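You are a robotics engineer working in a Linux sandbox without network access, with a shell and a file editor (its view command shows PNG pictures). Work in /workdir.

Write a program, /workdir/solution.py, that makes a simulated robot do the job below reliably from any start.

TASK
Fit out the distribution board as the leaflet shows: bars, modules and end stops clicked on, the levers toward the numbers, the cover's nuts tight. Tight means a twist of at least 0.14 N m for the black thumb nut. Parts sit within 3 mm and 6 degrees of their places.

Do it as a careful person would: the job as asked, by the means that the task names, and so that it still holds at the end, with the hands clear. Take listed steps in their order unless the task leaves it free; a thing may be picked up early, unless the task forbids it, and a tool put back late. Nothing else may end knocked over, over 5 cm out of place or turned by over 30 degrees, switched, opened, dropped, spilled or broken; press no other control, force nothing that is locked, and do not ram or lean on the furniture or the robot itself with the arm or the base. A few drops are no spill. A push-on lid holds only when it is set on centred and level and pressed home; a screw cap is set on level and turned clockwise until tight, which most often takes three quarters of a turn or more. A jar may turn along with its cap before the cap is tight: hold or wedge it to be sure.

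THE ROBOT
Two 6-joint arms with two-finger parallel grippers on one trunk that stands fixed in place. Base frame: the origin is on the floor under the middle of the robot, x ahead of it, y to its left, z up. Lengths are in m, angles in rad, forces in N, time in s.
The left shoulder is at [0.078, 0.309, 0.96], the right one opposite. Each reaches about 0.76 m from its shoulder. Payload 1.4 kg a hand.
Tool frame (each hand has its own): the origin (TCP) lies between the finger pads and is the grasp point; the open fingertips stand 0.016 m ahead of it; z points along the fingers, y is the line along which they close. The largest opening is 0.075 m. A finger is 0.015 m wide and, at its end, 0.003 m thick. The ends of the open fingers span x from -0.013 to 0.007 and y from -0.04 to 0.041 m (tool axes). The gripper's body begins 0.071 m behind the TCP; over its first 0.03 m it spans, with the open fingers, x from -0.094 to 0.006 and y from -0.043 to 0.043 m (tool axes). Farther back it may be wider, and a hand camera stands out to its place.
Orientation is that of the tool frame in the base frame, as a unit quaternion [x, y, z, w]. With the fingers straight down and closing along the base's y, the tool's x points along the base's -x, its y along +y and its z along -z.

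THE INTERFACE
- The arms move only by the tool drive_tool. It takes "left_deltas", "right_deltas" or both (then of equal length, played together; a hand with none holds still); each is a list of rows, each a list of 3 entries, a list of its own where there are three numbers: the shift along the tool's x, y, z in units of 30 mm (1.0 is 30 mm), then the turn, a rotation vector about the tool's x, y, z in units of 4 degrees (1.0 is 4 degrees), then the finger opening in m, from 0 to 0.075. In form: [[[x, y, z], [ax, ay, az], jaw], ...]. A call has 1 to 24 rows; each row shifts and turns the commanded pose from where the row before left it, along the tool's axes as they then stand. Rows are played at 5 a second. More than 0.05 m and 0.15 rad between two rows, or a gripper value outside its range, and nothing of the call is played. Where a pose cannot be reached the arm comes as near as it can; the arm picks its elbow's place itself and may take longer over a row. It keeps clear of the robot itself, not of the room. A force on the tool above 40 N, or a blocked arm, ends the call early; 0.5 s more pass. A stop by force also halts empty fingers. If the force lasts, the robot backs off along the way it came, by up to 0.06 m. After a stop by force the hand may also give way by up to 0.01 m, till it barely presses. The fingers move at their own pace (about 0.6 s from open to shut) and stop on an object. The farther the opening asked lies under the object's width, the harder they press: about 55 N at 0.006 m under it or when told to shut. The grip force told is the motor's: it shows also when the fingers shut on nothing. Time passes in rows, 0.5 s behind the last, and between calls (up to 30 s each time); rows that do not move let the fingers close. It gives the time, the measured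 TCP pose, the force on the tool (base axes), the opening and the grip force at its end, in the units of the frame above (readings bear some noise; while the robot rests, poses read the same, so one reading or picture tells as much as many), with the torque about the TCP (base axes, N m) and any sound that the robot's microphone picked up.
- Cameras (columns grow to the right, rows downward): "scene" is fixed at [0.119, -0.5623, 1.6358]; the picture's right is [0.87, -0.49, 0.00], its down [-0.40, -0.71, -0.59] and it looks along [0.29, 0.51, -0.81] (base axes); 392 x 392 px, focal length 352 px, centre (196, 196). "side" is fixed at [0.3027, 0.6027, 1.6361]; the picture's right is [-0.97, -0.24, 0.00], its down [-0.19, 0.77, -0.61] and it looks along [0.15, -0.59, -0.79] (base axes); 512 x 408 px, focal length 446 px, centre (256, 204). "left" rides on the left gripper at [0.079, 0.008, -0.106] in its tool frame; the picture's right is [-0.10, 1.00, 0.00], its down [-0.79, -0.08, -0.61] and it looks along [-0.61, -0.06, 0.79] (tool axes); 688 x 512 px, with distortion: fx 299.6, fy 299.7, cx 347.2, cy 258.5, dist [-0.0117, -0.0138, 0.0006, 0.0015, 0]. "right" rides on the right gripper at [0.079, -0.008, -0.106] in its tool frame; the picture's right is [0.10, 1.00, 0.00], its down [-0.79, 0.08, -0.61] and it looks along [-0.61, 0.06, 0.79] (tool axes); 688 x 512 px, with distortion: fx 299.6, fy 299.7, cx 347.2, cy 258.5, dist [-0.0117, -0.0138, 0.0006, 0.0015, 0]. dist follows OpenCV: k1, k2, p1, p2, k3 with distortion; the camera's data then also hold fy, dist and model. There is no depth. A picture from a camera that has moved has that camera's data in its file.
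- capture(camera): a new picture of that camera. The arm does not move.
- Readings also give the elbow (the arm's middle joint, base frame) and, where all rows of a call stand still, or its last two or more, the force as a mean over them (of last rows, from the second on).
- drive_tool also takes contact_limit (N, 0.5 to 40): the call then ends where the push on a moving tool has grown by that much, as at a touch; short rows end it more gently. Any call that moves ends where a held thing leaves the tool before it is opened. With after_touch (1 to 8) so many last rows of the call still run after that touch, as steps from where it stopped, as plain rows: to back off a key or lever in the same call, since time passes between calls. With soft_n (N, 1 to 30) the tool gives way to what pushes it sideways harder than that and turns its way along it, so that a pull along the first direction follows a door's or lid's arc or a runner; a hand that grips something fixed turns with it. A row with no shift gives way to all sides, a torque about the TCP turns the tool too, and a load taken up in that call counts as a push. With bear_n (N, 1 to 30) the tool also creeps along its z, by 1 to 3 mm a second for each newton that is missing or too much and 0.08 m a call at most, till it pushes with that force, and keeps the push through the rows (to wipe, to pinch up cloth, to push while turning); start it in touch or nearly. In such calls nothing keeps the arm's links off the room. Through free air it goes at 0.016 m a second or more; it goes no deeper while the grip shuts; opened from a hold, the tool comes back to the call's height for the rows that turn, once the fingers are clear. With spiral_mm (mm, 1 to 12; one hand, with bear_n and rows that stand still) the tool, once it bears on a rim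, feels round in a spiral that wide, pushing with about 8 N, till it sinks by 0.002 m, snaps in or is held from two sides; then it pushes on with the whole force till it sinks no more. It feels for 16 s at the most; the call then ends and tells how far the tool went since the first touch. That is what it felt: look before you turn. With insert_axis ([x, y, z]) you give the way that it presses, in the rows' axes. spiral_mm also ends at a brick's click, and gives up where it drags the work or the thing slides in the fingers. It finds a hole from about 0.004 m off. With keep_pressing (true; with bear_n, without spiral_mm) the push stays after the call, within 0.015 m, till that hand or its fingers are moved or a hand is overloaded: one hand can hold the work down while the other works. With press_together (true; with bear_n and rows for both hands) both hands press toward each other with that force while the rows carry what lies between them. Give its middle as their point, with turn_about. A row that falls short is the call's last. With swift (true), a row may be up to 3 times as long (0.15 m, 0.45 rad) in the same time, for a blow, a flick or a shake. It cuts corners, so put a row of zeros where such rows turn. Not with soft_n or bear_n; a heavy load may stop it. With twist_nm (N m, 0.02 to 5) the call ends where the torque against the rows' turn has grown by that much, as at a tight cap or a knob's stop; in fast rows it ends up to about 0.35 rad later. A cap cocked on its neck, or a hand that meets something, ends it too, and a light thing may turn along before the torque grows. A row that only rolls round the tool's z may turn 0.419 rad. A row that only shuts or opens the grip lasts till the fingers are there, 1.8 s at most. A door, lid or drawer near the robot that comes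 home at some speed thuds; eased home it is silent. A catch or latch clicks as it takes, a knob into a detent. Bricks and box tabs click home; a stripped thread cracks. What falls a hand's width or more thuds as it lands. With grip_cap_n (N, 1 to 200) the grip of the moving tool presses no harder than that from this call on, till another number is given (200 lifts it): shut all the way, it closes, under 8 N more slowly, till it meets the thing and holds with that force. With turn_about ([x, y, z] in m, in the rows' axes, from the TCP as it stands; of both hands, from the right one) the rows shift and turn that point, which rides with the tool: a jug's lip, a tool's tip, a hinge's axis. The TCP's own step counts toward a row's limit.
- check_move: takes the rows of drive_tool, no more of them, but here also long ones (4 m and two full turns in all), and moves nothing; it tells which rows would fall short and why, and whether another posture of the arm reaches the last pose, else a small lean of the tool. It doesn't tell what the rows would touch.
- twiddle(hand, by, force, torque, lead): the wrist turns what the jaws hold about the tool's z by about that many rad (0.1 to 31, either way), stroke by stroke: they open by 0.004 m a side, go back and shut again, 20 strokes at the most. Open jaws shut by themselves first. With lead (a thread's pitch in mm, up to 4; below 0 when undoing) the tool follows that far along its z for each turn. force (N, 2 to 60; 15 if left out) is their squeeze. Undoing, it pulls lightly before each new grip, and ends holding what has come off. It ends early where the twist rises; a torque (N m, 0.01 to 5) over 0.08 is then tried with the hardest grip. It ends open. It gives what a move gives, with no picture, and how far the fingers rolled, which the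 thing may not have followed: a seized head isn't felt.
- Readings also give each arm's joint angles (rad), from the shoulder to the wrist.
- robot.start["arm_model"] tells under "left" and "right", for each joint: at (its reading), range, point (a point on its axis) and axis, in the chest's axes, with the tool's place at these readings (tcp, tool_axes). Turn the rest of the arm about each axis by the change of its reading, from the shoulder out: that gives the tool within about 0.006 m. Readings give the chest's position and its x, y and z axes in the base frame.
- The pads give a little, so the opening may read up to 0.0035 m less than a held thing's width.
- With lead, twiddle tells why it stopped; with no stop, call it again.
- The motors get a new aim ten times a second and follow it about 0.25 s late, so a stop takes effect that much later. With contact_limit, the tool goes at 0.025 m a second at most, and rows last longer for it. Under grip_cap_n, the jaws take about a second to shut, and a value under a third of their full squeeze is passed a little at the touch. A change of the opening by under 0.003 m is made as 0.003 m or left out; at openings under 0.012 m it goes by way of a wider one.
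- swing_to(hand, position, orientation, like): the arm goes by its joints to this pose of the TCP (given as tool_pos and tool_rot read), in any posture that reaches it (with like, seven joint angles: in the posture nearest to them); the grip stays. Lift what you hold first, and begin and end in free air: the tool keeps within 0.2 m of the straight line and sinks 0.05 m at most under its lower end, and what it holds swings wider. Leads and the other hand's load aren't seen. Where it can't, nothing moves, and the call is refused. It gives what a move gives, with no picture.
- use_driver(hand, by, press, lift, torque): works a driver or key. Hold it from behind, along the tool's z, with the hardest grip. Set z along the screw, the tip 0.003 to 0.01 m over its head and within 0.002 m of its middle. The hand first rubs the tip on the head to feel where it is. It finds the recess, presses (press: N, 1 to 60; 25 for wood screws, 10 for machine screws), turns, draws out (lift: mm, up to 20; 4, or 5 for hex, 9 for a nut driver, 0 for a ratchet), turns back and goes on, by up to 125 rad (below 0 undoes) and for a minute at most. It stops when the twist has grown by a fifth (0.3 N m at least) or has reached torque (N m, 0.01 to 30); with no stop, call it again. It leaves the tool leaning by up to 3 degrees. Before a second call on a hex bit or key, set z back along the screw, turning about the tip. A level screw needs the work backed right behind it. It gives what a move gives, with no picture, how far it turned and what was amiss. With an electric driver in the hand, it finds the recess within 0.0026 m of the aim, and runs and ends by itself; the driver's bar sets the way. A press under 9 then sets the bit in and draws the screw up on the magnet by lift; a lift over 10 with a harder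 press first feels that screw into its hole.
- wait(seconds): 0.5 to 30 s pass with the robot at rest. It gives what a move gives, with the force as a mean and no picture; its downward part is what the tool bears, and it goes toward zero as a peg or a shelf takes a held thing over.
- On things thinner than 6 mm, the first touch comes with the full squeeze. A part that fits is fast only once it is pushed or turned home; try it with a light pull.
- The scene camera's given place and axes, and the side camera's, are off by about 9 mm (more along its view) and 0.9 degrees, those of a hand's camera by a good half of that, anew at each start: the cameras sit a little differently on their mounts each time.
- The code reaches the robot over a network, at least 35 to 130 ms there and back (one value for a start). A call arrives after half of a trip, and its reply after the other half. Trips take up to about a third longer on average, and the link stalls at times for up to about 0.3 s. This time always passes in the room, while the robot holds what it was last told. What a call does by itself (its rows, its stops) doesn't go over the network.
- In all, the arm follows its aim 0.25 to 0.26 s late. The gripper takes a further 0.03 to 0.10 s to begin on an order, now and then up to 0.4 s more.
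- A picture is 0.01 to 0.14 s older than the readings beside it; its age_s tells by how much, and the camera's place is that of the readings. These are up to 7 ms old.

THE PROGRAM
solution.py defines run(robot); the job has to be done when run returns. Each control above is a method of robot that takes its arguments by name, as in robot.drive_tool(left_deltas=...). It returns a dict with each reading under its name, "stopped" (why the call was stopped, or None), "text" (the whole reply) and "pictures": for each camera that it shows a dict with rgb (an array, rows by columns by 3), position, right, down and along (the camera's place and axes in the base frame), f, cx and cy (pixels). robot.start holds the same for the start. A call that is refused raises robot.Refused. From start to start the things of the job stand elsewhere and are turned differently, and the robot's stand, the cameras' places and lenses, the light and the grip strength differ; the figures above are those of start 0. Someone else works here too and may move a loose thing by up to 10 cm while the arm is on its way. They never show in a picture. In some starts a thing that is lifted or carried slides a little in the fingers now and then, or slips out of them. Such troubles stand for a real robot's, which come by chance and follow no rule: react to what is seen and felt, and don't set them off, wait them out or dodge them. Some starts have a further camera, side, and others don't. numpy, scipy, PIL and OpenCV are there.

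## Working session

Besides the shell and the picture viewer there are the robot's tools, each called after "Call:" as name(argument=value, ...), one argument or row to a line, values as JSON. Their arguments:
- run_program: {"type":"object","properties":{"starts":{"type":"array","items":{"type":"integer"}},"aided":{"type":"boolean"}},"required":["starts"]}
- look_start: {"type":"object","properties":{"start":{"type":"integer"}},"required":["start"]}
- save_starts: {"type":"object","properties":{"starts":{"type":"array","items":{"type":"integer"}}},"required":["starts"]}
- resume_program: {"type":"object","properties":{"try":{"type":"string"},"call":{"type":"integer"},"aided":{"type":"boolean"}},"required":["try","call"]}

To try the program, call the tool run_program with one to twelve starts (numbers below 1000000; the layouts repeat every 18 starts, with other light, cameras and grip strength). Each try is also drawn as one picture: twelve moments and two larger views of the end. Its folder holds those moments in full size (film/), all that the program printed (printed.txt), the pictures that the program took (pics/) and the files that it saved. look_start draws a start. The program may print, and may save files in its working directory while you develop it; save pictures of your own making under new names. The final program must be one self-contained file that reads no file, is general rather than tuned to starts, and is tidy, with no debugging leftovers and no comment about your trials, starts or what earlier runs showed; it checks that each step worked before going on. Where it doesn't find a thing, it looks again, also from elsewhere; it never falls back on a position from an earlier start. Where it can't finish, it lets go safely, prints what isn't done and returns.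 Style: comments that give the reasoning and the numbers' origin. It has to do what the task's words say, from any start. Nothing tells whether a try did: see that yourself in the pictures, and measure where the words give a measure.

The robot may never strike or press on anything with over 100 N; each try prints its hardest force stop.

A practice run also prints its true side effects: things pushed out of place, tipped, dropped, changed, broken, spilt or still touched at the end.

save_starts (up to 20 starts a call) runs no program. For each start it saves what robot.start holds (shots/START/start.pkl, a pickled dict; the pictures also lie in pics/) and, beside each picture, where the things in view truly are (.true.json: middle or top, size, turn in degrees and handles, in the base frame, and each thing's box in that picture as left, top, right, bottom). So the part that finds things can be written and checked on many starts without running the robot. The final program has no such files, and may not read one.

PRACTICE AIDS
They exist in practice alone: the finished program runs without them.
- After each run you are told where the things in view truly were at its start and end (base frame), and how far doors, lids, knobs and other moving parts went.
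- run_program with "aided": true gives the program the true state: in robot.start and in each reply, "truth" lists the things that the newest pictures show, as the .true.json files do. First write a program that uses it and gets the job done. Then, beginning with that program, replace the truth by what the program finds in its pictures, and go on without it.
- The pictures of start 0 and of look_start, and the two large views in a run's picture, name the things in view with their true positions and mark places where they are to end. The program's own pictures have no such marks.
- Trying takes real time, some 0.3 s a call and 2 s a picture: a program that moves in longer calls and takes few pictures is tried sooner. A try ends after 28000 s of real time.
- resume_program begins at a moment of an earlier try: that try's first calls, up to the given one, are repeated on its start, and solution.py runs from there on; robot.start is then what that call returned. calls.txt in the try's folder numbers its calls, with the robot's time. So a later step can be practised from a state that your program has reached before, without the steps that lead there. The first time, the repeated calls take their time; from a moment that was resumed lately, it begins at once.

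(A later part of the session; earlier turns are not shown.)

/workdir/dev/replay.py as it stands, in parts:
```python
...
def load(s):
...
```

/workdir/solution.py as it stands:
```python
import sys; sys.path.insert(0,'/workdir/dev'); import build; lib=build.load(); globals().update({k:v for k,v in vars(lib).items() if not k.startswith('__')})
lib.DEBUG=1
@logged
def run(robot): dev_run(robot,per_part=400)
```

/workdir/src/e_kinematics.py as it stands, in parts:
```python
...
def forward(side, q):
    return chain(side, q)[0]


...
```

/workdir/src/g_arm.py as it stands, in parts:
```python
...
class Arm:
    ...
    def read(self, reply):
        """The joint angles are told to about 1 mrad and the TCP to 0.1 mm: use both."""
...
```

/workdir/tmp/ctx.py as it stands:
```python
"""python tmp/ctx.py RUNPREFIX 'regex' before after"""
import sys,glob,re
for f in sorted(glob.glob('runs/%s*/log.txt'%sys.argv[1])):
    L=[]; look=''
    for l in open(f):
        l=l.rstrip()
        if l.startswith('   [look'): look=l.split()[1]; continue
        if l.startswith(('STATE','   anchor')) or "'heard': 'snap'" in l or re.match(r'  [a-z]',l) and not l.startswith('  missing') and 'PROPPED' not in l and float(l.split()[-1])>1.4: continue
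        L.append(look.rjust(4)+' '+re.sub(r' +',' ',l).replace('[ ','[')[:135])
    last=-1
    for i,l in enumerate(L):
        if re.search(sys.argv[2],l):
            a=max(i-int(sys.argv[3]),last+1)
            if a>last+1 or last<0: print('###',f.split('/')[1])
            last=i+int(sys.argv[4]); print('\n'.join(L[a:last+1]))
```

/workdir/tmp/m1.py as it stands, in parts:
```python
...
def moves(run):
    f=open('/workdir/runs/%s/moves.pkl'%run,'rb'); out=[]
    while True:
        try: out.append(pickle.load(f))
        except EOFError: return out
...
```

```bash
cd /workdir && sed -n 2590,2790p final/solution.py
```

```text
    nut.T = seen.T


# ---------------------------------------------------------------------------
# The job
# ---------------------------------------------------------------------------
MOST_TROUBLES, MOST_ACTIONS = 14, 60  # for one part


def move_both(scene, q):
    play({arm: [q, q] for arm in scene.arms})


def calibrate_cameras(scene):
    for q in SURVEY:
        move_both(scene, q)
        shots = []
        for jaw in (WIDE_OPEN, 0.04, 0.012):
            for arm in scene.arms:
                arm.jaw = jaw
            play({arm: [q] * 3 for arm in scene.arms})
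            shots.append([(arm.picture(), arm.width) for arm in scene.arms])
        with contextlib.suppress(Trouble):
            for arm, own in zip(scene.arms, zip(*shots)):
                calibrate_camera(arm, own)
            return
    raise Trouble("the hands' cameras do not show the fingers")


def survey(scene, vary=0.0):
    """Look over the whole table and find every loose thing. With `vary` (rad) it looks from other places."""
    views = []
    # The first two joints vary only outward and upward, which keeps the hands off each other and off the parts.
    for q in SURVEY + vary * (np.random.default_rng().uniform(-1, 1, SURVEY.shape) - (1, 1, 0, 0, 0, 0)):
        move_both(scene, q)
        views.append([scene.view(arm) for arm in scene.arms])
    move_both(scene, HOME)
    views = [view for k in (0, 3, 4, 2, 5, 1) for view in views[k]]  # those that show the base best come first
    first = not scene.fixtures
    if first:
        scene.calibrate(views)
    for view in views:
        scene.anchor(view)
    if first:
        scene.find_fixtures(views)
    scene.find_things(views, tumbled=not first)
    scene.surveyed = True


def choose(scene, kind, seat):
    """The loose thing of a kind for a seat: the one in hand, else the leftmost for a seat on the left."""
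    loose = [thing for thing in scene.things if thing.kind is kind and not thing.fitted]
    side = 1 if seat[1, 3] > scene.base.T[1, 3] else -1
    return max(loose, key=lambda thing: side * thing.middle()[1] + any(arm.held is thing for arm in scene.arms), default=None)


def advance(scene, thing, seat, doubt, park=False, away_from=None):
    """Do the next step that brings a thing nearer to its seat or, to park it, to a free place. Gives that step's verb."""
    planner = Planner(scene, thing, doubt, away_from=away_from)
    steps = planner.plan(seat, park)
    if not steps and not np.isfinite(planner.starts()[0]).any():
        step = planner.drag()
        # A drag may tip a thing or leave it behind, so after a failure the way is rather cleared for a grip.
        blocker = (doubt or not step) and not park and blocker_of(scene, thing, not step)
        if blocker:
            put_aside(scene, blocker, doubt, thing)
            return "clear"
        steps = [step or planner.drag(0)]
    elif not steps:
        steps = [planner.way_down()]
    if not any(steps):
        raise Trouble("there is no way to bring the %s to its seat" % thing.kind.name)
    step = steps[0]
    try:
        ACTIONS[step.verb](scene, thing, *steps)
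    except Trouble:
        if not any(arm.has_lost() for arm in scene.arms):  # a slip comes by chance; anything else may happen again
            scene.letdowns.append((step.arm, step.T @ step.grasp))
        raise
    return step.verb


def put_aside(scene, thing, doubt, away_from=None):
    seat = seat_of(scene, dict(SEATS)[thing.kind.name])
    for _ in range(6):
        if advance(scene, thing, seat, doubt, True, away_from).endswith("down") and thing.flat:
            return
    raise Trouble("the %s cannot be put aside" % thing.kind.name)


def in_the_way(scene, wanted):
    """A thing other than the wanted one that is in a hand or lies in the base; or None."""
    held = [arm.held for arm in scene.arms if arm.held]
    strays = [thing for thing in scene.things if not thing.fitted and thing.shape is not COVER and overlap(thing, scene.base) > 0.5]
    return next((thing for thing in held or strays if thing is not wanted), None)


def recover(scene):
    """After a trouble: forget what has been dropped and get the hands clear."""
    for arm in scene.arms:
        if arm.has_lost():
            scene.forget(arm.held)
            arm.held = None
    for arm in scene.arms:
        with contextlib.suppress(Trouble):
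            if height_of(arm.bodies()) < 0.08:
                rise(scene, arm)


def start_over(scene, wanted, wholly):
    """Perhaps things are not as believed: lay down what is held and forget what is doubtful, or all that is loose."""
    for arm in scene.arms:
        with contextlib.suppress(Trouble):
            if step := arm.held and Planner(scene, arm.held).way_down():
                lay_down(scene, arm.held, step)
    recover(scene)
    if not any(arm.held for arm in scene.arms):
        for thing in [thing for thing in scene.things if not thing.fitted]:
            if wholly or thing is wanted or not thing.flat:
                scene.forget(thing)


def install(scene, kind, seat):
    """Bring one part to its seat, whatever happens on the way. Gives whether it is there."""
    thing, troubles, surveys, scene.letdowns = None, 0, 0, []
    for _ in range(MOST_ACTIONS):
        try:
            thing, doubt = thing if thing and thing.fitted else choose(scene, kind, seat), min(0.3 * troubles, 1.0)
            stray = in_the_way(scene, thing)
            if thing and thing.fitted:
                if thing.shape is NUT:
                    tighten(scene, thing, doubt)
                return True
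            if not (thing and scene.surveyed or any(arm.held for arm in scene.arms)):
                for arm in scene.arms:
                    go_home(scene, arm)
                survey(scene, min(0.08 * surveys, 0.16))
                surveys += 1
            elif stray:
                put_aside(scene, stray, doubt)
            else:
                advance(scene, thing, seat, doubt)
        except (Trouble, ValueError, cv2.error) as trouble:  # the last two: a picture or a plan that makes no sense
            print("%s: %s" % (kind.name, trouble))
            troubles += 1
            recover(scene)
            if troubles % 3 == 0:
                start_over(scene, thing, troubles == 9)
        if troubles > MOST_TROUBLES or surveys > 5 + troubles:
            break
    return False


def begin(scene):
    """Get to know the cameras, the arms and the table. Gives whether that worked."""
    for attempt in range(4):
        try:
            calibrate_cameras(scene)
            survey(scene, min(0.08 * attempt, 0.16))
            return True
        except Trouble as trouble:
            print("looking round: %s" % trouble)
    return False


def leave(scene):
    """Put down whatever is still in a hand, and take the hands away."""
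    for arm in scene.arms:
        for doubt in (0.0, 0.5, 1.0):
            try:
                if arm.held:
                    put_aside(scene, arm.held, doubt)
                go_home(scene, arm)
            except Trouble as trouble:
                print("leaving: %s" % trouble)
                recover(scene)
        if arm.held:  # no set-down could be planned: lower it until it touches
            with contextlib.suppress(Trouble):
                arm.follow(arm.line(shifted(arm.tool(), -(height_of(arm.bodies()) + 3 * MM) * Z), 8 * MM), False, contact_limit=12)
                let_go(arm, JAW_ROOM)
                rise(scene, arm)


def run(robot):
    scene, to_do = Scene(robot), list(SEATS)
    if begin(scene):
        while to_do and install(scene, KINDS[to_do[0][0]], seat_of(scene, to_do[0][1])):
            to_do.pop(0)
    leave(scene)
    print("Not done: %s." % ", ".join(name for name, _ in to_do) if to_do else "The board is fitted out and closed.")
```

```bash
cd /workdir && python tmp/ctx.py 054 'in the way of the cover' 14 6 | cut -c1-220 | head -150
```

```text
### 054_start132
 743  pressed off [2.1 -0.4 1. ] turn [0.2 -0.3 -0.1] F [7.7 5.9 1. ] w 4.9 False
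 752  locate busbar edges 0.74/129 colours 0.78 [-0.18 1.184 -0.937] [1.07 0.302 0.081]
 752  rests [-0.238 1.36 -0.924] [1.067 0.304 0.081] 1.52
 752 ===== 17 cover
 752 PLAN cover piR51/6~10 fiR50/6 2.1 t=1190 call 752 cpu 235
 754  locate cover edges 0.80/322 colours 0.86 [0.11 0.554 -0.386] [0.021 0.096 -0.094]
 754  settle 3 [-0.259 0.971 1.503] miss 1.1 room 0.29 [-1.6 -1.1 -0.7]
 759  locate cover edges 0.64/210 colours 0.77 [-0.07 0.487 0.042] [0.043 -0.026 -0.078]
 759  settle 5 [0.919 0.763 0.368] miss 1.2 room 0.41 [8.6 3.3 -0.7]
 759  closed 7.7 on 6.2 miss [-2.558 -0.178 -0.479]
 759  held cover edges 0.79/0 shown 1.00 [-3.2 -0. -1.6][-0.2 0.5 -0.2] wide 0.78 [-3.2 -0. -1.6][-0.2 0.5 -0.2]
 767 PLAN cover fiR51/6 1.0 t=1210 call 767 cpu 237
 767  held cover edges 0.81/0 shown 1.00 [-3.2 -0.1 -1.6][0.2 0.4 0. ] wide 0.80 [-3.3 -0.1 -1.5][0.2 0.4 0. ]
 769  held cover edges 0.77/0 shown 0.93 [-1.7 0.4 -3.3][0.2 0.4 -0.3] wide 0.76 [-3.2 0.1 -1.4][0.2 0.4 -0.1]
 772 cover: something is in the way of the cover
 772 PLAN cover seR51/6 piR20/6 fiR20/6 1.5 t=1222 call 774 cpu 241
 772  held cover edges 0.41/0 shown 1.00 [-0.7 0.6 -2.6][0.1 1.4 -0.5] wide 0.38 [1.9 0.7 -6.9][-1.2 1.2 -0.6]
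 781  locate cover edges 0.67/329 colours 0.73 [0.294 4.145 -0.05 ] [-0.021 -0.094 0.033]
 781 PLAN cover piR20/6 fiR20/6 0.5 t=1236 call 781 cpu 248
 783  locate cover edges 0.77/361 colours 0.84 [1.071 -1.365 -0.309] [0.017 -0.099 -0.55 ]
 785  locate cover edges 0.68/305 colours 0.86 [0.334 -0.152 0.164] [-0.073 0.009 0.058]
### 054_start133
 735  hover off [-1.5 -0.8 8.1] turn [-0.4 0.1 -0. ] F [-6.3 -4.9 -2.9] w 5.1
 735  lowered off [0.2 0.3 -0.4] turn [-0.1 -0.1 -0. ] F [4. 1.7 3.6] w 5.1 aim [0. 0.]
 735  pressed off [-0.2 0.2 -0.6] turn [-0.1 -0.1 -0. ] F [-2.4 -1.1 0.2] w 5.1 False
 744  locate busbar edges 0.62/149 colours 0.64 [-0.283 -0.568 0.25 ] [0.244 -0.065 -0.246]
 744  rests [-0.262 -0.524 0.247] [0.245 -0.062 -0.246] 1.26
 744 ===== 17 cover
 744 PLAN cover piR33/6~15 fiR30/6 1.7 t=1140 call 744 cpu 235
 746  locate cover edges 0.74/320 colours 0.90 [1.129 0.745 0.334] [-0.018 -0.089 0.212]
 749  locate cover edges 0.70/286 colours 0.86 [-0.753 -0.511 -1.214] [-0.079 0.333 -0.286]
 749  closed 7.8 on 6.2 miss [-0.179 -1.245 -2.317]
 749  held cover edges 0.79/0 shown 1.00 [-2.2 0.1 -2.1][-0.1 1. 0.3] wide 0.78 [-2.1 0.1 -2.2][-0.1 1. 0.2]
 755 PLAN cover fiR31/6 0.4 t=1154 call 755 cpu 238
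 755  held cover edges 0.79/0 shown 1.00 [-2.2 0.1 -2.2][-0.3 1. 0.1] wide 0.79 [-2.2 0.1 -2.2][-0.3 1. 0.2]
 757  held cover edges 0.79/0 shown 0.97 [-2.2 0. -2.2][-0.2 0.8 0.1] wide 0.79 [-2.2 0.1 -2.2][-0.2 0.8 0.1]
 760 cover: something is in the way of the cover
 760 PLAN cover fiR31/6 1.1 t=1166 call 762 cpu 241
 760  held cover edges 0.81/0 shown 1.00 [-1.7 0.1 -2.4][-0.2 0.7 -0. ] wide 0.81 [-2.2 0.1 -2.2][-0.2 0.8 0. ]
 764  settle 3 [-0.49 -2.099 -1.837] miss 2.2 room 0.82 [1.2 0.2 -1.6]
 764  held cover edges 0.77/0 shown 0.98 [-2.1 0.1 -2.2][-0.2 0.8 0.1] wide 0.76 [-2.1 0.1 -2.3][-0.2 0.8 0.1]
 769  settle 4 [-2.473 -0.853 -1.412] miss 2.6 room 0.99 [-1.6 0. -2.4]
 769  hover off [2.5 0.9 15.6] turn [0.4 -0.1 0. ] F [-1.6 0. -2.4] w 7.8
### 054_start135
 714  lowered off [0.2 0.2 -0.3] turn [-0.1 -0. 0.1] F [-0.9 -1.2 2.5] w 5.0 aim [0. 0.]
 714  pressed off [-0. 0.5 -1. ] turn [-0.1 0.1 -0. ] F [-0.5 -0.8 0.8] w 5.0 False
 723  locate busbar edges 0.73/153 colours 0.77 [-0.149 0.245 -0.585] [0.538 -0.473 -0.161]
 723  rests [-0.062 0.338 -0.578] [0.534 -0.477 -0.161] 1.50
 723 ===== 17 cover
 723 PLAN cover piR42/6~15 fiR40/6 1.9 t=1126 call 723 cpu 223
 725  locate cover edges 0.81/320 colours 0.89 [-0.416 0.044 -0.676] [0.021 0.185 -0.424]
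 725  settle 3 [0.88 0.115 2.622] miss 1.2 room 0.46 [-8.2 -3.4 -0.1]
 730  locate cover edges 0.65/289 colours 0.84 [-0.093 0.762 -0.079] [0.029 -0.031 0.096]
 730  closed 7.7 on 6.2 miss [-5.594 -0.03 -1.722]
 730  held cover edges 0.81/0 shown 1.00 [-4.7 0.2 -1. ][-0.6 0.8 0. ] wide 0.80 [-5. 0.2 -0.8][-0.6 0.9 0.1]
 735 PLAN cover fiR42/6 0.6 t=1142 call 735 cpu 226
 735  held cover edges 0.75/0 shown 1.00 [-5.1 0.1 -0.8][-0.7 0.8 0.2] wide 0.75 [-5.2 0.1 -0.8][-0.7 0.8 0.2]
 737  held cover edges 0.76/0 shown 0.96 [-5. 0.1 -0.8][-0.6 0.7 0.1] wide 0.76 [-5.2 0.1 -0.7][-0.6 0.8 0.2]
 740 cover: something is in the way of the cover
 740 PLAN cover fiR42/6 1.3 t=1154 call 742 cpu 229
 740  held cover edges 0.76/0 shown 1.00 [-5.1 0.1 -0.8][-0.6 0.7 0.2] wide 0.76 [-5.7 0.1 -0.2][-0.6 0.8 0.2]
 744  settle 3 [-2.585 -1.091 -1.508] miss 2.8 room 0.89 [3.7 1.3 -1.4]
 744  held cover edges 0.68/0 shown 0.97 [-5.7 0.1 -0.3][-0.5 0.9 0.3] wide 0.68 [-5.7 0.1 -0.4][-0.5 0.9 0.3]
 749  settle 4 [-2.368 -1.062 -1.075] miss 2.6 room 0.89 [0.5 0. -1.3]
 749  hover off [2.4 1. 15.9] turn [0.5 -0.6 -0.1] F [0.5 0. -1.3] w 7.7
### 054_start141
 729  lowered off [-0.3 0.9 0.6] turn [0. -0.3 -0. ] F [-0.4 0. 3.4] w 5.0 aim [0. 0.]
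 729  pressed off [-0.8 1.8 0.2] turn [-0. -0.1 0.2] F [-1. -0.8 -0.4] w 5.0 False
 738  locate busbar edges 0.64/153 colours 0.73 [-0.48 0.594 -0.646] [0.765 1.353 0.059]
 738  rests [-0.713 0.729 -0.636] [0.774 1.346 0.059] 1.37
 738 ===== 17 cover
 738 PLAN cover piL42/6~-15 fiL40/6 1.9 t=1136 call 738 cpu 237
 742  locate cover edges 0.76/325 colours 0.91 [-0.481 0.058 -0.658] [-0.044 0.201 -0.043]
 742  settle 3 [-2.217 1.813 -5.342] miss 3.3 room 0.69 [-1.8 0.8 -0.1]
 747  locate cover edges 0.62/325 colours 0.82 [-0.079 -0.909 0.047] [-0.02 -0.039 0.116]
 747  closed 7.6 on 6.2 miss [-4.132 4.811 -0.082]
 747  held cover edges 0.72/0 shown 1.00 [-4.7 -0.3 0.3][-0.1 1.3 0.1] wide 0.71 [-4.7 -0.3 0.3][-0.1 1.2 0.1]
 754 PLAN cover fiL42/6 0.7 t=1158 call 754 cpu 240
 754  held cover edges 0.71/0 shown 1.00 [-4.7 -0.3 0.2][-0.4 0.7 0. ] wide 0.71 [-5. -0.2 0.4][-0.4 0.8 -0. ]
 756  held cover edges 0.72/0 shown 0.96 [-4.3 -0.4 0.1][-0.5 0.6 0.2] wide 0.74 [-4.7 -0.3 0.3][-0.4 0.7 0.1]
 759 cover: something is in the way of the cover
 759 PLAN cover seL42/6 piL10/6 fiL10/6 1.3 t=1169 call 761 cpu 243
 759  held cover edges 0.68/0 shown 1.00 [-4.6 -0.3 0.2][-0.2 0.7 0.1] wide 0.68 [-4.6 -0.3 0.1][-0.2 0.7 0.1]
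 768  locate cover edges 0.77/345 colours 0.87 [4.481 0.795 0.772] [0.35 -0.02 -0.044]
 768 PLAN cover piL10/6 fiL10/6 0.5 t=1184 call 768 cpu 249
 770  locate cover edges 0.79/328 colours 0.93 [0.045 0.175 -0.051] [0.162 0.042 -0.19 ]
 772  locate cover edges 0.77/261 colours 0.87 [0.071 -0.221 0.243] [0.057 0.048 0.068]
### 054_start142
 635  pressed off [-1. 1. -0.5] turn [0. -0.3 0.2] F [2.2 1.3 0.2] w 5.0 False
 643  locate busbar edges 0.27/165 colours 0.67 [0.095 0.56 -0.761] [0.657 1.55 1.684]
 643  rests [0. 0. 0.] [0. 0. 0.] 0.74
 645  locate busbar edges 0.60/248 colours 0.65 [0.086 -0.919 -0.675] [-0.136 -0.447 -0.118]
 645  rests [0.145 -0.94 -0.664] [-0.144 -0.444 -0.119] 1.25
 645 ===== 17 cover
 645 PLAN cover piL52/6~-15 fiL50/6 2.4 t=1024 call 645 cpu 197
 649  locate cover edges 0.78/355 colours 0.90 [-0.454 -1.718 -0.566] [0.051 0.144 0.027]
 653  locate cover edges 0.58/267 colours 0.83 [0.16 0.62 0.574] [-0.016 -0.033 -0.069]
 653  closed 7.7 on 6.2 miss [-4.157 2.144 -1.215]
 653  held cover edges 0.75/0 shown 1.00 [-3.9 -0.2 -2.9][0.5 1.3 -0.1] wide 0.73 [-3.9 -0.2 -3. ][0.5 1.3 -0.1]
 660 PLAN cover fiL52/6 1.0 t=1046 call 660 cpu 199
 660  held cover edges 0.63/0 shown 1.00 [-4.2 -0.2 -1.9][0.1 1. -0.2] wide 0.62 [-4.2 -0.3 -2. ][0.1 1. -0.2]
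 662  held cover edges 0.64/0 shown 0.92 [-3.2 -0.3 -3. ][0.3 1.5 -0. ] wide 0.69 [-4.3 -0.3 -2.1][0.3 0.9 -0.3]
 665 cover: something is in the way of the cover
 665 PLAN cover seL52/6 piL10/6 fiL10/6 1.5 t=1057 call 667 cpu 202
 665  held cover edges 0.73/0 shown 1.00 [-4.1 -0.3 -1.8][0.1 1. -0.1] wide 0.73 [-4. -0.3 -1.9][0.1 1. -0.1]
 674  locate cover edges 0.67/347 colours 0.92 [4.7 -1.165 1.748] [0.412 0.135 -0.593]
 674 PLAN cover piL10/6 fiL10/6 0.6 t=1075 call 674 cpu 209
 677  locate cover edges 0.73/381 colours 0.94 [-0.254 0.94 -0.668] [0.114 -0.041 0.256]
 679  locate cover edges 0.69/330 colours 0.92 [-0.007 0.009 0.176] [-0.003 0.014 -0.018]
### 054_start143
 750  lowered off [0.1 0.4 0.6] turn [0.3 -0. -0.1] F [-0.6 -1. 3.7] w 5.0 aim [0. 0.]
 750  pressed off [-0.3 0.5 0.2] turn [0.2 0. 0. ] F [-6.5 -4.1 0.1] w 5.0 False
 757  locate busbar edges 0.66/153 colours 0.73 [-0.09 -0.493 0.003] [-0.064 -0.391 -0.078]
 757  rests [-0.027 -0.5 0.003] [-0.069 -0.39 -0.079] 1.39
 757 ===== 17 cover
 757 PLAN cover piR42/6~15 fiR40/6 2.0 t=1169 call 757 cpu 244
 759  locate cover edges 0.79/329 colours 0.88 [-0.476 0.092 -0.39 ] [-0.003 0.118 -0.257]
 759  settle 3 [-3.019 -1.176 -3.33 ] miss 3.4 room 0.30 [-2.2 0. 1.3]
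 764  locate cover edges 0.65/268 colours 0.80 [-0.175 -0.25 -0.019] [0.068 -0.027 0.104]
 764  closed 7.7 on 6.2 miss [-3.969 -2.697 0.674]
 764  held cover edges 0.81/0 shown 1.00 [-4.3 0.2 0.6][0.1 1.1 0.1] wide 0.80 [-4.4 0.2 0.7][0.1 1.1 0.1]
 767 PLAN cover fiR42/6 0.6 t=1182 call 767 cpu 247
 767  held cover edges 0.75/0 shown 1.00 [-4.6 0.2 0.8][-0.2 1. 0. ] wide 0.75 [-4.6 0.2 0.8][-0.2 1. 0. ]
 769  held cover edges 0.75/0 shown 0.97 [-4.4 0.3 0.7][-0.1 1. -0.1] wide 0.75 [-4.6 0.2 0.8][-0.1 1. -0.1]
 772 cover: something is in the way of the cover
 772 PLAN cover seR41/6 piR10/6 fiR10/6 1.3 t=1194 call 774 cpu 250
 772  held cover edges 0.62/0 shown 1.00 [-2.9 0.1 -0.9][-0.3 0.8 0.1] wide 0.63 [-4.7 0.2 0.8][-0.2 1. 0.1]
 781  locate cover edges 0.66/342 colours 0.82 [5.128 2.938 -0.136] [0.012 -0.035 0.243]
 781 PLAN cover piR10/6 fiR10/6 0.4 t=1208 call 781 cpu 257
 784  locate cover edges 0.71/349 colours 0.86 [0.001 -0.456 -0.192] [0.036 -0.104 -0.071]
 786  locate cover edges 0.69/266 colours 0.87 [-0.198 0.187 0.392] [-0.094 0.003 0.125]
```

```bash
cd /workdir && cat tmp/cp.py | head -30; python tmp/cp.py 054_start133 756 757 758 759 760 761 762 763 764 765 766 767 768 769 | cut -c1-220 | head -60; sed -n 755,772p runs/054_start133/calls.txt | cut -c1-200
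```

```text
exec(open('dev/dv.py').read())
import json
run=sys.argv[1]; d=glob.glob('runs/'+run+'*')[0]
M={}; f=open(d+'/moves.pkl','rb')
while True:
    try: m=pickle.load(f); M[m['n'],m['side']]=m
    except EOFError: break
P=pics_of(run)
robot=Stub(); robot.start=pickle.load(open('shots/%s/start.pkl'%d.split('start')[1],'rb')); cal,L,R=make_arms(robot)
for n in map(int,sys.argv[2:]):
    p=json.load(open(P[n].replace('.png','.json'))); a=L if 'left' in P[n] else R
    q=inverse(a.side,camera_pose(p)@inv(a.mount))[0]
    m=M[max(k for k in M if k[0]<n and k[1]==a.side)]
    print(n,m['n'],m['who'],'pic-read',((q-m['after'])*1e3).round(1),'cmd-read',((m['cmds'][-1]-m['after'])*1e3).round(1),'F',m['force'],'age',p.get('age_s'),'q',q.round(2), 'z %.1f'%(forward(a.side,q)[2,3]*1e3))
755 1153.7 s capture
756 1158.7 s drive_tool
757 1158.8 s capture
758 1160.4 s drive_tool
759 1162.2 s drive_tool
760 1162.3 s capture
761 1163.7 s drive_tool
762 1165.9 s drive_tool
763 1168.5 s drive_tool
764 1168.5 s capture
765 1170.0 s drive_tool
766 1170.7 s drive_tool
767 1171.6 s drive_tool
768 1173.3 s drive_tool
769 1173.4 s capture
770 1174.6 s drive_tool
771 1175.3 s drive_tool
772 1176.1 s drive_toolTraceback (most recent call last):
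  File "/workdir/tmp/cp.py", line 11, in <module>
    p=json.load(open(P[n].replace('.png','.json'))); a=L if 'left' in P[n] else R
                     ~^^^
KeyError: 756
```

```bash
cd /workdir && grep -n "DEBUG" src/g_arm.py src/n_actions.py | cut -c1-260 | head -40; cat dev/dv.py | head -120
```

```text
src/g_arm.py:91:        if DEBUG: self.force = np.array(reply[self.name + "_contact_force"])
src/g_arm.py:92:        if DEBUG: self.torque = np.array(reply[self.name + "_ft_torque"])
src/g_arm.py:186:            if DEBUG and (attempt == tries and miss > tolerance or DEBUG > 1): print('   settle', attempt, (apply(tool, point) - apply(T, point)) / MM, 'miss %.1f' % (miss / MM), 'room %.2f' % self.calibration.motors(self.side, T)[1], self.for
src/g_arm.py:224:        if DEBUG: q_before = {arm: arm.q for arm in commands}
src/g_arm.py:233:        if DEBUG: record_move(commands, part, q_before, reply)
src/n_actions.py:17:    if DEBUG: print('   anchor %.2f/%d' % (view.found.score, view.found.count), view.found.twist[:3] / MM, view.found.twist[3:] / DEG)
src/n_actions.py:20:    if DEBUG: debug_picture(scene, view)
src/n_actions.py:79:    if DEBUG: print('   closed %.1f on %.1f' % (arm.width / MM, step.width / MM), 'miss', (inv(thing.T @ step.grasp @ leaning(step.lean)) @ arm.tool())[:3, 3] / MM)
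src/n_actions.py:284:        if DEBUG: print('   rests', (inv(seat) @ thing.T)[:3, 3] / MM, rotvec((inv(seat) @ thing.T)[:3, :3]) / DEG, '%.2f' % score)
src/n_actions.py:318:        if DEBUG: print('   hover', where(arm, seat))
src/n_actions.py:321:        if DEBUG: print('   lowered', where(arm, seat), 'aim', (seat[:3, :3].T @ aim / MM)[:2].round(1))
src/n_actions.py:328:            if DEBUG: print('   pressed', where(arm, seat), arm.clicked)
src/n_actions.py:334:                if DEBUG: print('   * pressed harder', silent, where(arm, seat), arm.clicked)
src/n_actions.py:355:            if DEBUG: print('   * pressed home', arm.clicked)
src/n_actions.py:412:        if DEBUG: print('   * twist %.2f' % (arm.torque + cross(arm.tool()[:3, 3] - nut.middle(), arm.force))[2], reached, 'z %.2f' % ((nut.T[2, 3] - TABLE_Z) / MM - 70), 'hand', apply(inv(nut.T) @ arm.tool(), PAD) / MM, arm.force, 'w %.1f
src/n_actions.py:424:    if DEBUG: print('PLAN stroke', arm.name, (len(stroke) - 1) * 7.2, 'tilt %.0f' % (math.acos(-stroke[0][2, 2]) / DEG))
src/n_actions.py:441:    if DEBUG: print('   * nut ends', found.twist[:3] / MM, '%.2f' % found.score)
"""development helpers"""
import sys,pickle,glob,os,time
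for _f in sorted(glob.glob('/workdir/src/[a-y]_*.py')): exec(compile(open(_f).read(),_f,'exec'))
DEBUG=False
np.set_printoptions(precision=3,suppress=True,linewidth=170)
def cam_pose(p): 
    U,_,V=np.linalg.svd(np.column_stack([p['right'],p['down'],p['along']])); return pose(p['position'],U@V)
def grid(ims,n):
    ims=list(ims); h=max(i.shape[0] for i in ims); w=max(i.shape[1] for i in ims)
    ims=[cv2.copyMakeBorder(i,0,h-i.shape[0],0,w-i.shape[1],0) for i in ims]
    while len(ims)%n: ims.append(np.zeros_like(ims[0]))
    return np.vstack([np.hstack(ims[i:i+n]) for i in range(0,len(ims),n)])
def overlay(view,bodies,others,table,size=None,s=2,label='',pad=25,gamma=1.0,full=False):
    es=[Edges(view,[b],[o for o in list(bodies)+list(others) if o is not b],table,limit=3000) for b in bodies]
    uv=np.vstack([view.project(e.P) for e in es])
    x0=y0=0; x1,y1=view.size
    if len(uv) and not full:
        x0,y0=np.maximum(uv.min(0)-pad,0).astype(int); x1,y1=np.minimum(uv.max(0)+pad,view.size).astype(int)
    if size: s=min(size[0]/(x1-x0),size[1]/(y1-y0))
    im=np.ascontiguousarray(view.rgb[y0:y1,x0:x1,::-1])
    if gamma!=1: im=(255*(im/255.)**gamma).astype('u1')
    im=cv2.resize(im,None,fx=s,fy=s,interpolation=cv2.INTER_CUBIC)
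    for e in es:
        if not len(e): continue
        uv,n,_=e.in_picture(view,e.P)
        for u,m in zip(uv,n):
            c=(u-[x0,y0]+0.5)*s-0.5; t=np.array([-m[1],m[0]])*2
            cv2.line(im,tuple(np.round((c-t)*16).astype(int)),tuple(np.round((c+t)*16).astype(int)),(255,0,255),1,cv2.LINE_AA,4)
    im=np.ascontiguousarray(im[::-1,::-1]); cv2.putText(im,label,(3,14),0,0.5,(0,255,255),1); return im
def rectify(view,T,xr,yr,z,res,grid_mm=10):
    """picture on plane z of frame T; X up, Y left (mm)"""
    xs=np.arange(xr[1],xr[0],-res); ys=np.arange(yr[1],yr[0],-res)
    P=np.stack(np.broadcast_arrays(xs[:,None],ys[None,:],float(z)),-1)*MM
    uv=view.project(apply(T,P)).astype('f4'); im=cv2.remap(np.ascontiguousarray(view.rgb[...,::-1]),uv[...,0],uv[...,1],cv2.INTER_CUBIC)
    if grid_mm:
      for x in range(int(np.ceil(xr[0]/grid_mm))*grid_mm,int(xr[1]),grid_mm):
        cv2.putText(im,str(x),(0,int((xr[1]-x)/res)+4),0,0.35,(0,255,255))
        for y in range(int(np.ceil(yr[0]/grid_mm))*grid_mm,int(yr[1]),grid_mm): cv2.circle(im,(int(round((yr[1]-y)/res)),int(round((xr[1]-x)/res))),1,(255,0,255),-1)
      for y in range(int(np.ceil(yr[0]/grid_mm))*grid_mm,int(yr[1]),grid_mm): cv2.putText(im,str(y),(int((yr[1]-y)/res)-8,10),0,0.35,(0,255,255))
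    return im
def refit_planes(shape,items,table,fixed=(),iters=4,sig=1.5,verbose=True,ps=0.01):
    """items: (view, T, others). Free offsets of all planes, with per-view poses. Prints changes."""
    nP=len(shape.planes); d=np.zeros(nP); tw=np.zeros((len(items),6))
    E=[Edges(v,[Body(shape,T)],o,(table if table is not None else T),limit=3000) for v,T,o in items]
    for it in range(iters):
        span=[4,3,2.5,2,2,2][it]; N=nP+6*len(items); rows=[];res=[];ws=[]
        for k,((v,T,o),e) in enumerate(zip(items,E)):
            src=shape.source[e.index]; i1=shape.first[src[:,0]]+src[:,1]; i2=shape.first[src[:,0]]+src[:,2]
            A=np.stack([shape.planes[i1,:3],shape.planes[i2,:3]],1).astype(float); Ai=T[:3,:3]@np.linalg.pinv(A)
            P=e.P+Ai[:,:,0]*d[i1,None]+Ai[:,:,1]*d[i2,None]; P=apply(twisted(np.eye(4),tw[k],T[:3,3]),P)
            off,found,gain=e.measure(v,P,span); J=np.zeros((len(P),N)); r=np.arange(len(P))
            J[r,i1]=np.einsum('ij,ij->i',Ai[:,:,0],e.side)*gain; J[r,i2]=np.einsum('ij,ij->i',Ai[:,:,1],e.side)*gain
            J[:,nP+6*k:nP+6*k+6]=np.hstack([e.side,np.cross(P-T[:3,3],e.side)])*gain[:,None]
            rows.append(J); res.append(off); ws.append(found**2*e.weight*4)
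        J=np.vstack(rows); r=np.concatenate(res); w0=np.concatenate(ws)
        pr=np.r_[np.full(nP,1/(sig*MM)**2),np.tile([1/ps**2]*3+[1/.03**2]*3,len(items))]
        for k,s in enumerate(shape.solids):
            sl=slice(shape.first[k],shape.first[k]+len(s.planes))
            if s.print_only: pr[sl][np.abs(s.planes[:,2])>.9]=1e10
        for k,n in fixed:
            s=shape.solids[k]; pr[shape.first[k]:shape.first[k]+len(s.planes)][np.abs(s.planes[:,:3]@n)>.9]=1e11
        x=np.r_[d,tw.ravel()]; st=np.zeros(N)
        for _ in range(4):
            w=w0/(1+((r-J@st)/(0.35*span))**2)**2; H=J.T@(J*w[:,None])+np.diag(pr); st=np.linalg.solve(H,J.T@(w*r)-pr*x)
        x+=st; d=x[:nP]; tw=x[nP:].reshape(-1,6)
    sd=np.sqrt(np.diag(np.linalg.inv(H)))[:nP]; names=list(COLOURS)
    for k,s in enumerate(shape.solids):
        if s.smooth and len(s.planes)>8:
            sl=slice(shape.first[k],shape.first[k]+len(s.planes)); n=s.planes[:,:3]; m=np.abs(n[:,2])<.5
            W=1/sd[sl][m]; c=np.linalg.lstsq(np.c_[n[m,:2],np.ones(m.sum())]*W[:,None],d[sl][m]*W,rcond=None)[0]
            top=np.argmax(n[:,2]); print(k,names[s.paint],'rod centre',np.round((s.corners.mean(0)[:2]+c[:2])*1e3,1),'dr %.1f'%(c[2]*1e3),'top %.1f'%((s.corners[:,2].max()+d[sl][top])*1e3)); continue
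        out=[]
        for ax in range(3):
            for sg in(-1,1):
                j=np.argmax(s.planes[:,ax]*sg); g=shape.first[k]+j
                out.append(('%6.1f'%(sg*(-s.planes[j,3]+d[g])*1e3))+('?' if sd[g]>0.6*MM else ' '))
        print('%2d %-8s'%(k,names[s.paint]),'x',out[0],out[1],'y',out[2],out[3],'z',out[4],out[5])
    return [twisted(T,t) for (v,T,o),t in zip(items,tw)]
def logged(fn):
    import traceback
    def run(robot):
        sys.stdout=open('log.txt','w',buffering=1); t0=time.time()
        try: fn(robot)
        except Exception: traceback.print_exc(file=sys.stdout); sys.__stdout__.write('EXC\n')
        print('wall %.0f cpu %.0f'%(time.time()-t0,time.process_time()))
    return run
def make_arms(robot):
    cal=Calibration(); L,R=Arm(robot,'left',cal),Arm(robot,'right',cal); L.other,R.other=R,L; return cal,L,R
class Counted:
    """robot wrapper that counts calls and logs them"""
    def __init__(s,robot,n=0): s.__dict__.update(robot=robot,n=n,verbose=False,t=0)
    def __getattr__(s,k):
        v=getattr(s.robot,k)
        if not callable(v) or k=='Refused': return v
        def f(**kw):
            if s.n>s.__dict__.get('limit',1e9): raise Watchdog()
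            s.n+=1; r=v(**kw); s.t=r.get('time_s',s.t); s.truth=r.get('truth',s.__dict__.get('truth'))
            extra={x:r[x] for x in r if not x.startswith(('left_','right_','chest','left joints allow','right joints allow','taken')) and x not in('time_s','text','pictures','stopped','truth','stops so far')}
            if extra or r.get('stopped'): print('   [call %d %s]'%(s.n,k),r.get('stopped'),extra)
            return r
        return f
def _ids():
    d={'kind:'+k:v for k,v in KINDS.items()}; d.update({'shape:'+k:v.shape for k,v in KINDS.items()}); d.update(basekind=BASE_KIND,base=BASE,rest=REST); return d
def save_state(name,obj,robot):
    ids={id(v):k for k,v in _ids().items()}; ids[id(robot)]='robot'
    class P(pickle.Pickler):
        def persistent_id(s,o): return ids.get(id(o))
    P(open(name+'.state','wb')).dump((obj,robot.n)); print('STATE',name,'at call',robot.n,'t',robot.t)
def load_state(path,robot):
    ids=_ids(); ids['robot']=robot
    class U(pickle.Unpickler):
        def persistent_load(s,k): return ids[k]
    obj,robot.n=U(open(path,'rb')).load(); return obj
class Stub: pass
def offline(state,start):
    """load a state offline; gives (obj, viewer) where viewer(path, jaw) makes a View from a saved picture"""
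    import json
    robot=Stub(); robot.start=pickle.load(open(f'/workdir/shots/{start}/start.pkl','rb'))
    o=load_state(state,robot); sc=o[0] if isinstance(o,tuple) else o
    cal,L,R=make_arms(robot); m0={'left':L.mount,'right':R.mount}
```

```bash
cd /workdir && cat > tmp/mv.py <<'E'
exec(open('dev/dv.py').read())
run=sys.argv[1]; d=glob.glob('runs/'+run+'*')[0]; a,b=map(int,sys.argv[2:4])
f=open(d+'/moves.pkl','rb')
while True:
    try: m=pickle.load(f)
    except EOFError: break
    if a<=m['n']<=b:
        s=m['side']; A=forward(s,m['after']); C=forward(s,m['cmds'][-1]); B=forward(s,m['before'])
        print(m['n'],s,m['who'],len(m['cmds']),'moved',((m['after']-m['before'])*1e3).round(0),'cmd-read',((m['cmds'][-1]-m['after'])*1e3).round(0),'tcp',(A[:3,3]*1e3).round(1),'c-r',((C-A)[:3,3]*1e3).round(1),'F',m['force'])
E
python tmp/mv.py 054_start133 754 775 | cut -c1-260; echo; python tmp/mv.py 054_start135 734 752 | cut -c1-260; echo;  python tmp/mv.py 054_start132 766 774 | cut -c1-260; echo; python tmp/mv.py 054_start141 753 761 | cut -c1-260
```

```text
754 -1 ['follow', 'rise', 'pick'] 3 moved [  0. -12. -26.  93.  -7.   4.] cmd-read [ -2.  -6. -36. -14.   8.  -3.] tcp [611.2 -43.9 826.6] c-r [12.6  2.5 17.7] F [-10.8  -3.   -4.4]
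756 -1 ['follow', 'travel', 'hover'] 11 moved [ 127. -660.  833.    7.  -97.   43.] cmd-read [  6. -30.   2. -41.  -9.  -3.] tcp [419.3 -44.  898.3] c-r [ 6.9  8.6 14.9] F [11.3  5.1 -2.2]
758 -1 ['follow', 'settle', 'descend'] 3 moved [  4.   1.  44. -62.  -6.  -1.] cmd-read [  4. -31.   3. -42.   4.  -6.] tcp [418.9 -41.4 888.2] c-r [ 9.   6.2 14.6] F [ 3.7  1.6 -0.2]
759 -1 ['follow', 'descend', 'fit_in'] 6 moved [   2.   42.   92. -159.   -3.   -0.] cmd-read [ -1.   4.   5. -23.   8.  -2.] tcp [421.4 -38.6 852.6] c-r [ 3.8  0.3 -2.2] F [6.1 1.4 1.7]
761 -1 ['follow', 'settle', 'fit_in'] 2 moved [-2. -1. -1.  2. -1. -1.] cmd-read [  5. -13.  -7. -24.  17.  -6.] tcp [422.1 -39.3 853.3] c-r [8.7 4.1 8.6] F [-2.  -0.3 -1.9]
762 -1 ['follow', 'rise', 'recover'] 8 moved [  -1.  -66. -122.  222.   -4.   -2.] cmd-read [  1. -32. -25. -12.   9.   1.] tcp [415.2 -43.1 904.6] c-r [10.6  4.6 21.7] F [-0.4 -0.4 -5.6]
763 -1 ['follow', 'travel', 'hover'] 2 moved [  7.   2.  -5. -27.  28.   0.] cmd-read [  3. -13. -27. -30.  -2.  -2.] tcp [422.7 -40.7 905.6] c-r [12.6  8.8 16.5] F [-6.7 -3.9 -4.4]
765 -1 ['follow', 'settle', 'descend'] 2 moved [ -5.  11.  -4.  -9. -10.   2.] cmd-read [  2.   1. -25. -33.  -7.  -3.] tcp [425.4 -39.8 903.1] c-r [11.7  8.9  9.9] F [-7.7 -2.7 -3.6]
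766 -1 ['follow', 'settle', 'descend'] 1 moved [ 5. -2. -3. -0.  1. -1.] cmd-read [  3. -18. -25. -28.  -9.  -7.] tcp [425.1 -37.5 905. ] c-r [11.1  9.3 18. ] F [ 7.1  1.9 -2.2]
767 -1 ['follow', 'settle', 'descend'] 1 moved [-4.  1.  4. -8. -1. -1.] cmd-read [  1. -17. -19. -24.  -8.  -4.] tcp [426.4 -38.4 903.9] c-r [ 9.4  7.1 15.4] F [ 1.2  0.2 -1.6]
768 -1 ['follow', 'descend', 'fit_in'] 6 moved [   1.   55.  104. -155.   -0.    3.] cmd-read [  1.   2.  -5. -36.  -3.  -3.] tcp [425.3 -38.5 858.7] c-r [8.  5.6 3.1] F [2.2 0.1 0.4]
770 -1 ['follow', 'settle', 'fit_in'] 1 moved [-0. -1.  5. -6. -1. -3.] cmd-read [ -1. -10.  -3. -36.  -9.  -7.] tcp [425.3 -38.6 858.2] c-r [8.6 6.  8.1] F [ 3.2  0.6 -0.6]
771 -1 ['follow', 'settle', 'fit_in'] 1 moved [ 3.  1.  4. -5.  3.  2.] cmd-read [ -4. -10.  -1. -39. -12.  -4.] tcp [424.5 -37.9 856.7] c-r [8.7 5.3 7.7] F [2.7 0.5 0.2]
772 -1 ['follow', 'settle', 'fit_in'] 1 moved [ -6.  -1.   8. -12.  -3.  -0.] cmd-read [ -1.  -9.  -7. -30. -10.  -9.] tcp [426.  -39.5 855.8] c-r [8.5 5.8 8.5] F [ 5.9  3.9 -2.4]
773 -1 ['follow', 'settle', 'fit_in'] 1 moved [ 5.  1.  0. -1.  0. -3.] cmd-read [  1.  -9. -23. -31. -12.  -7.] tcp [425.  -37.5 855.6] c-r [12.3  9.8 13.5] F [-1.6  0.  -2.4]
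774 -1 ['follow', 'fit_in', 'advance'] 5 moved [ -2.  30.  27. -63.  -4.   1.] cmd-read [ -2.  10.  -6. -26.  -5.  -4.] tcp [426.9 -36.8 839. ] c-r [ 6.5  3.3 -0.3] F [3.4 2.  0.9]
775 -1 ['press', 'fit_in', 'advance'] 10 moved [-1. -1. -1.  2. -0. -0.] cmd-read [  1.  -8. -11.  -8.  -0.   2.] tcp [427.  -37.1 839.5] c-r [5.3 3.5 7.3] F [-1.9 -0.7 -2.7]

734 -1 ['follow', 'rise', 'pick'] 9 moved [  -1.  -32. -163.  261.   -1.    4.] cmd-read [ -2. -39. -13. -30.   6.  -5.] tcp [610.3 -25.3 860.6] c-r [12.8  2.5 31.4] F [-5.9 -2.7 -4.4]
736 -1 ['follow', 'travel', 'hover'] 10 moved [  64. -640.  922.  -66. -172. -149.] cmd-read [ -4. -34.   3. -40. -23. -21.] tcp [423.4 -46.4 898.8] c-r [ 8.6  5.7 17.6] F [10.5  2.7 -1.5]
738 -1 ['follow', 'settle', 'descend'] 3 moved [ -5.   2.  29. -36.  -9.  -8.] cmd-read [ -9. -11.  -4. -35. -24. -23.] tcp [423.4 -47.3 891.9] c-r [9.8 3.8 9.5] F [-3.2 -0.1 -2.1]
739 -1 ['follow', 'descend', 'fit_in'] 6 moved [   1.   62.   89. -159.   -4.   -4.] cmd-read [ -5.   2.  -1. -35. -13. -15.] tcp [423.9 -45.9 850. ] c-r [7.7 3.2 2.7] F [0.8 0.7 1. ]
741 -1 ['follow', 'settle', 'fit_in'] 2 moved [ -2.  12.  -7.  -3. -16.  -5.] cmd-read [ -4.  -2. -15. -36.  -8. -15.] tcp [424.6 -44.1 847.9] c-r [12.5  5.3  8.1] F [-6.4 -1.8 -1. ]
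742 -1 ['follow', 'rise', 'recover'] 8 moved [  -1.  -87. -120.  224.   -0.   -1.] cmd-read [ -3. -34. -19. -19.  -3.  -7.] tcp [420.9 -46.4 906.2] c-r [10.7  4.2 22. ] F [-2.6  0.3 -5.9]
743 -1 ['follow', 'travel', 'hover'] 2 moved [ -1.   9.  -1. -28.  18.   2.] cmd-read [  2.  -3.  -4. -42.  -5. -12.] tcp [428.1 -46.5 903.3] c-r [9.1 6.1 5.7] F [ 2.5  0.2 -0.9]
745 -1 ['follow', 'settle', 'descend'] 1 moved [ 3.  2.  1. -7. -1. -2.] cmd-read [ -1.  -5.   8. -45. -18. -13.] tcp [428.2 -44.7 902.4] c-r [6.4 5.4 4.1] F [ 0.9  0.1 -0.8]
746 -1 ['follow', 'settle', 'descend'] 1 moved [-3. -1.  2. -4. -0. -1.] cmd-read [ -2. -18.   1. -39. -17. -13.] tcp [429.3 -45.6 902.7] c-r [ 7.8  5.5 11.3] F [ 1.   0.8 -2.2]
747 -1 ['follow', 'settle', 'descend'] 1 moved [ 4. -0.  5. -7.  1.  2.] cmd-read [ -1. -17.   1. -36. -19. -11.] tcp [428.4 -44.2 901.8] c-r [ 6.9  5.7 11. ] F [ 3.7  1.3 -1.4]
748 -1 ['follow', 'descend', 'fit_in'] 7 moved [  -3.   78.   97. -169.   -5.   -1.] cmd-read [ -2.  -4.   2. -42.  -8.  -9.] tcp [428.9 -44.4 851.2] c-r [8.4 4.3 4.5] F [ 2.8 -0.1  0.8]
750 -1 ['follow', 'settle', 'fit_in'] 1 moved [-1. -0.  1.  1. -2. -8.] cmd-read [ -6. -18.   1. -38. -16. -11.] tcp [429.1 -44.7 851.3] c-r [ 9.5  4.2 11.3] F [ 1.6  1.1 -0.6]
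751 -1 ['follow', 'settle', 'fit_in'] 1 moved [ 0. -0.  4. -9. -1.  4.] cmd-read [ -5. -16.   1. -36. -16. -11.] tcp [429.3 -44.3 850.7] c-r [ 8.4  4.  10.1] F [ 2.8  0.9 -0.7]
752 -1 ['follow', 'settle', 'fit_in'] 1 moved [-0. -1.  2. -1.  0. -0.] cmd-read [ -6. -16.   2. -38. -16. -14.] tcp [429.  -44.6 850.4] c-r [ 9.2  4.1 10.2] F [ 1.9  0.8 -1.8]

766 -1 ['follow', 'rise', 'pick'] 8 moved [  -2.  -27. -115.  223.   -0.   -3.] cmd-read [ -0. -46. -33. -25.  -2.   0.] tcp [607.9  22.8 839.2] c-r [14.5  6.8 44.5] F [-11.   -4.8  -5.5]
768 -1 ['follow', 'travel', 'hover'] 11 moved [  97. -687. 1023. -211. -138.  -87.] cmd-read [ -3. -35.  -3. -29. -17. -22.] tcp [424.4   8.5 887.6] c-r [ 7.6  5.1 20.9] F [10.9  4.7 -4.2]
770 -1 ['follow', 'settle', 'descend'] 3 moved [-10.  15.  19. -30. -13. -21.] cmd-read [ -6.  -2.   0. -40. -13. -21.] tcp [426.2   6.1 878.3] c-r [8.6 3.2 5.5] F [-0.5  1.  -0.2]
771 -1 ['follow', 'descend', 'fit_in'] 5 moved [   3.   57.   69. -149.   -1.   -3.] cmd-read [ -2.   1.   2. -26.  -1.  -9.] tcp [427.7   8.5 844.4] c-r [5.  1.6 1.6] F [-0.2  0.8  0.6]
773 -1 ['follow', 'settle', 'fit_in'] 2 moved [ 5. 10. -8. -7.  2.  6.] cmd-read [  1.   4. -15. -31.   5.   3.] tcp [428.6  11.7 842.7] c-r [9.3 5.1 5.1] F [ 2.  -0.3 -1.1]
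774 -1 ['follow', 'rise', 'recover'] 8 moved [  -3.  -95. -100.  228.   -1.   -2.] cmd-read [ -1. -38. -19. -26.  -3.  -6.] tcp [423.8   7.4 897. ] c-r [11.2  6.  26.2] F [-0.9 -0.4 -6.1]

753 1 ['follow', 'rise', 'pick'] 7 moved [ -2. -11. -93. 168.  -2. -12.] cmd-read [  1. -55.  -4. -11.   2.  13.] tcp [607.3  29.3 834.3] c-r [ 7.8 -4.  35.4] F [-4.1  1.7 -5.8]
755 1 ['follow', 'travel', 'hover'] 10 moved [ 123. -555.  719.   37. -159.  -32.] cmd-read [  1. -35.  -2. -18.  -9.  -8.] tcp [418.7  18.7 889.1] c-r [ 5.  -4.4 17.7] F [12.4 -4.8 -3.3]
757 1 ['follow', 'settle', 'descend'] 3 moved [ -3.   4.  29. -33.  -4. -12.] cmd-read [  2.   1.   4. -33.   4.  -6.] tcp [418.   20.1 881. ] c-r [ 5.3 -3.2  0.5] F [-0.7  0.3  1.1]
758 1 ['follow', 'descend', 'fit_in'] 5 moved [   4.   46.   57. -113.    0.   -0.] cmd-read [  0.   4.   5. -40.   4.   1.] tcp [419.   17.7 851.8] c-r [ 6.  -2.6 -1. ] F [-0.9  0.3  1.6]
760 1 ['follow', 'settle', 'fit_in'] 2 moved [ -3.   5.  -4. -12.   2.   5.] cmd-read [  4.   8. -11. -37.   9.   2.] tcp [422.6  17.4 851.4] c-r [ 9.2 -5.8  1.8] F [ 1.6 -0.6 -1.2]
761 1 ['follow', 'rise', 'recover'] 8 moved [   1.  -72. -119.  225.    1.    0.] cmd-read [ -2. -35. -18. -21.  -0.  -1.] tcp [416.6  20.2 903.4] c-r [10.5 -4.7 22.4] F [-1.8  0.4 -6.7]
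```

```bash
cd /workdir && python dev/final.py && cp final/solution.py solution.py && cp final/solution.py backup/solution_v1.py && python -c "
import ast;ast.parse(open('solution.py').read())" && grep -n -i -E 'debug|trial|start[0-9]|pickle|open\(' solution.py | head
```

```text
lines 2780 undefined set()
unused ['RED', '_', '__len__', 'run']
unused attrs []
  local unused in candidates {'score'}
long lines []
```

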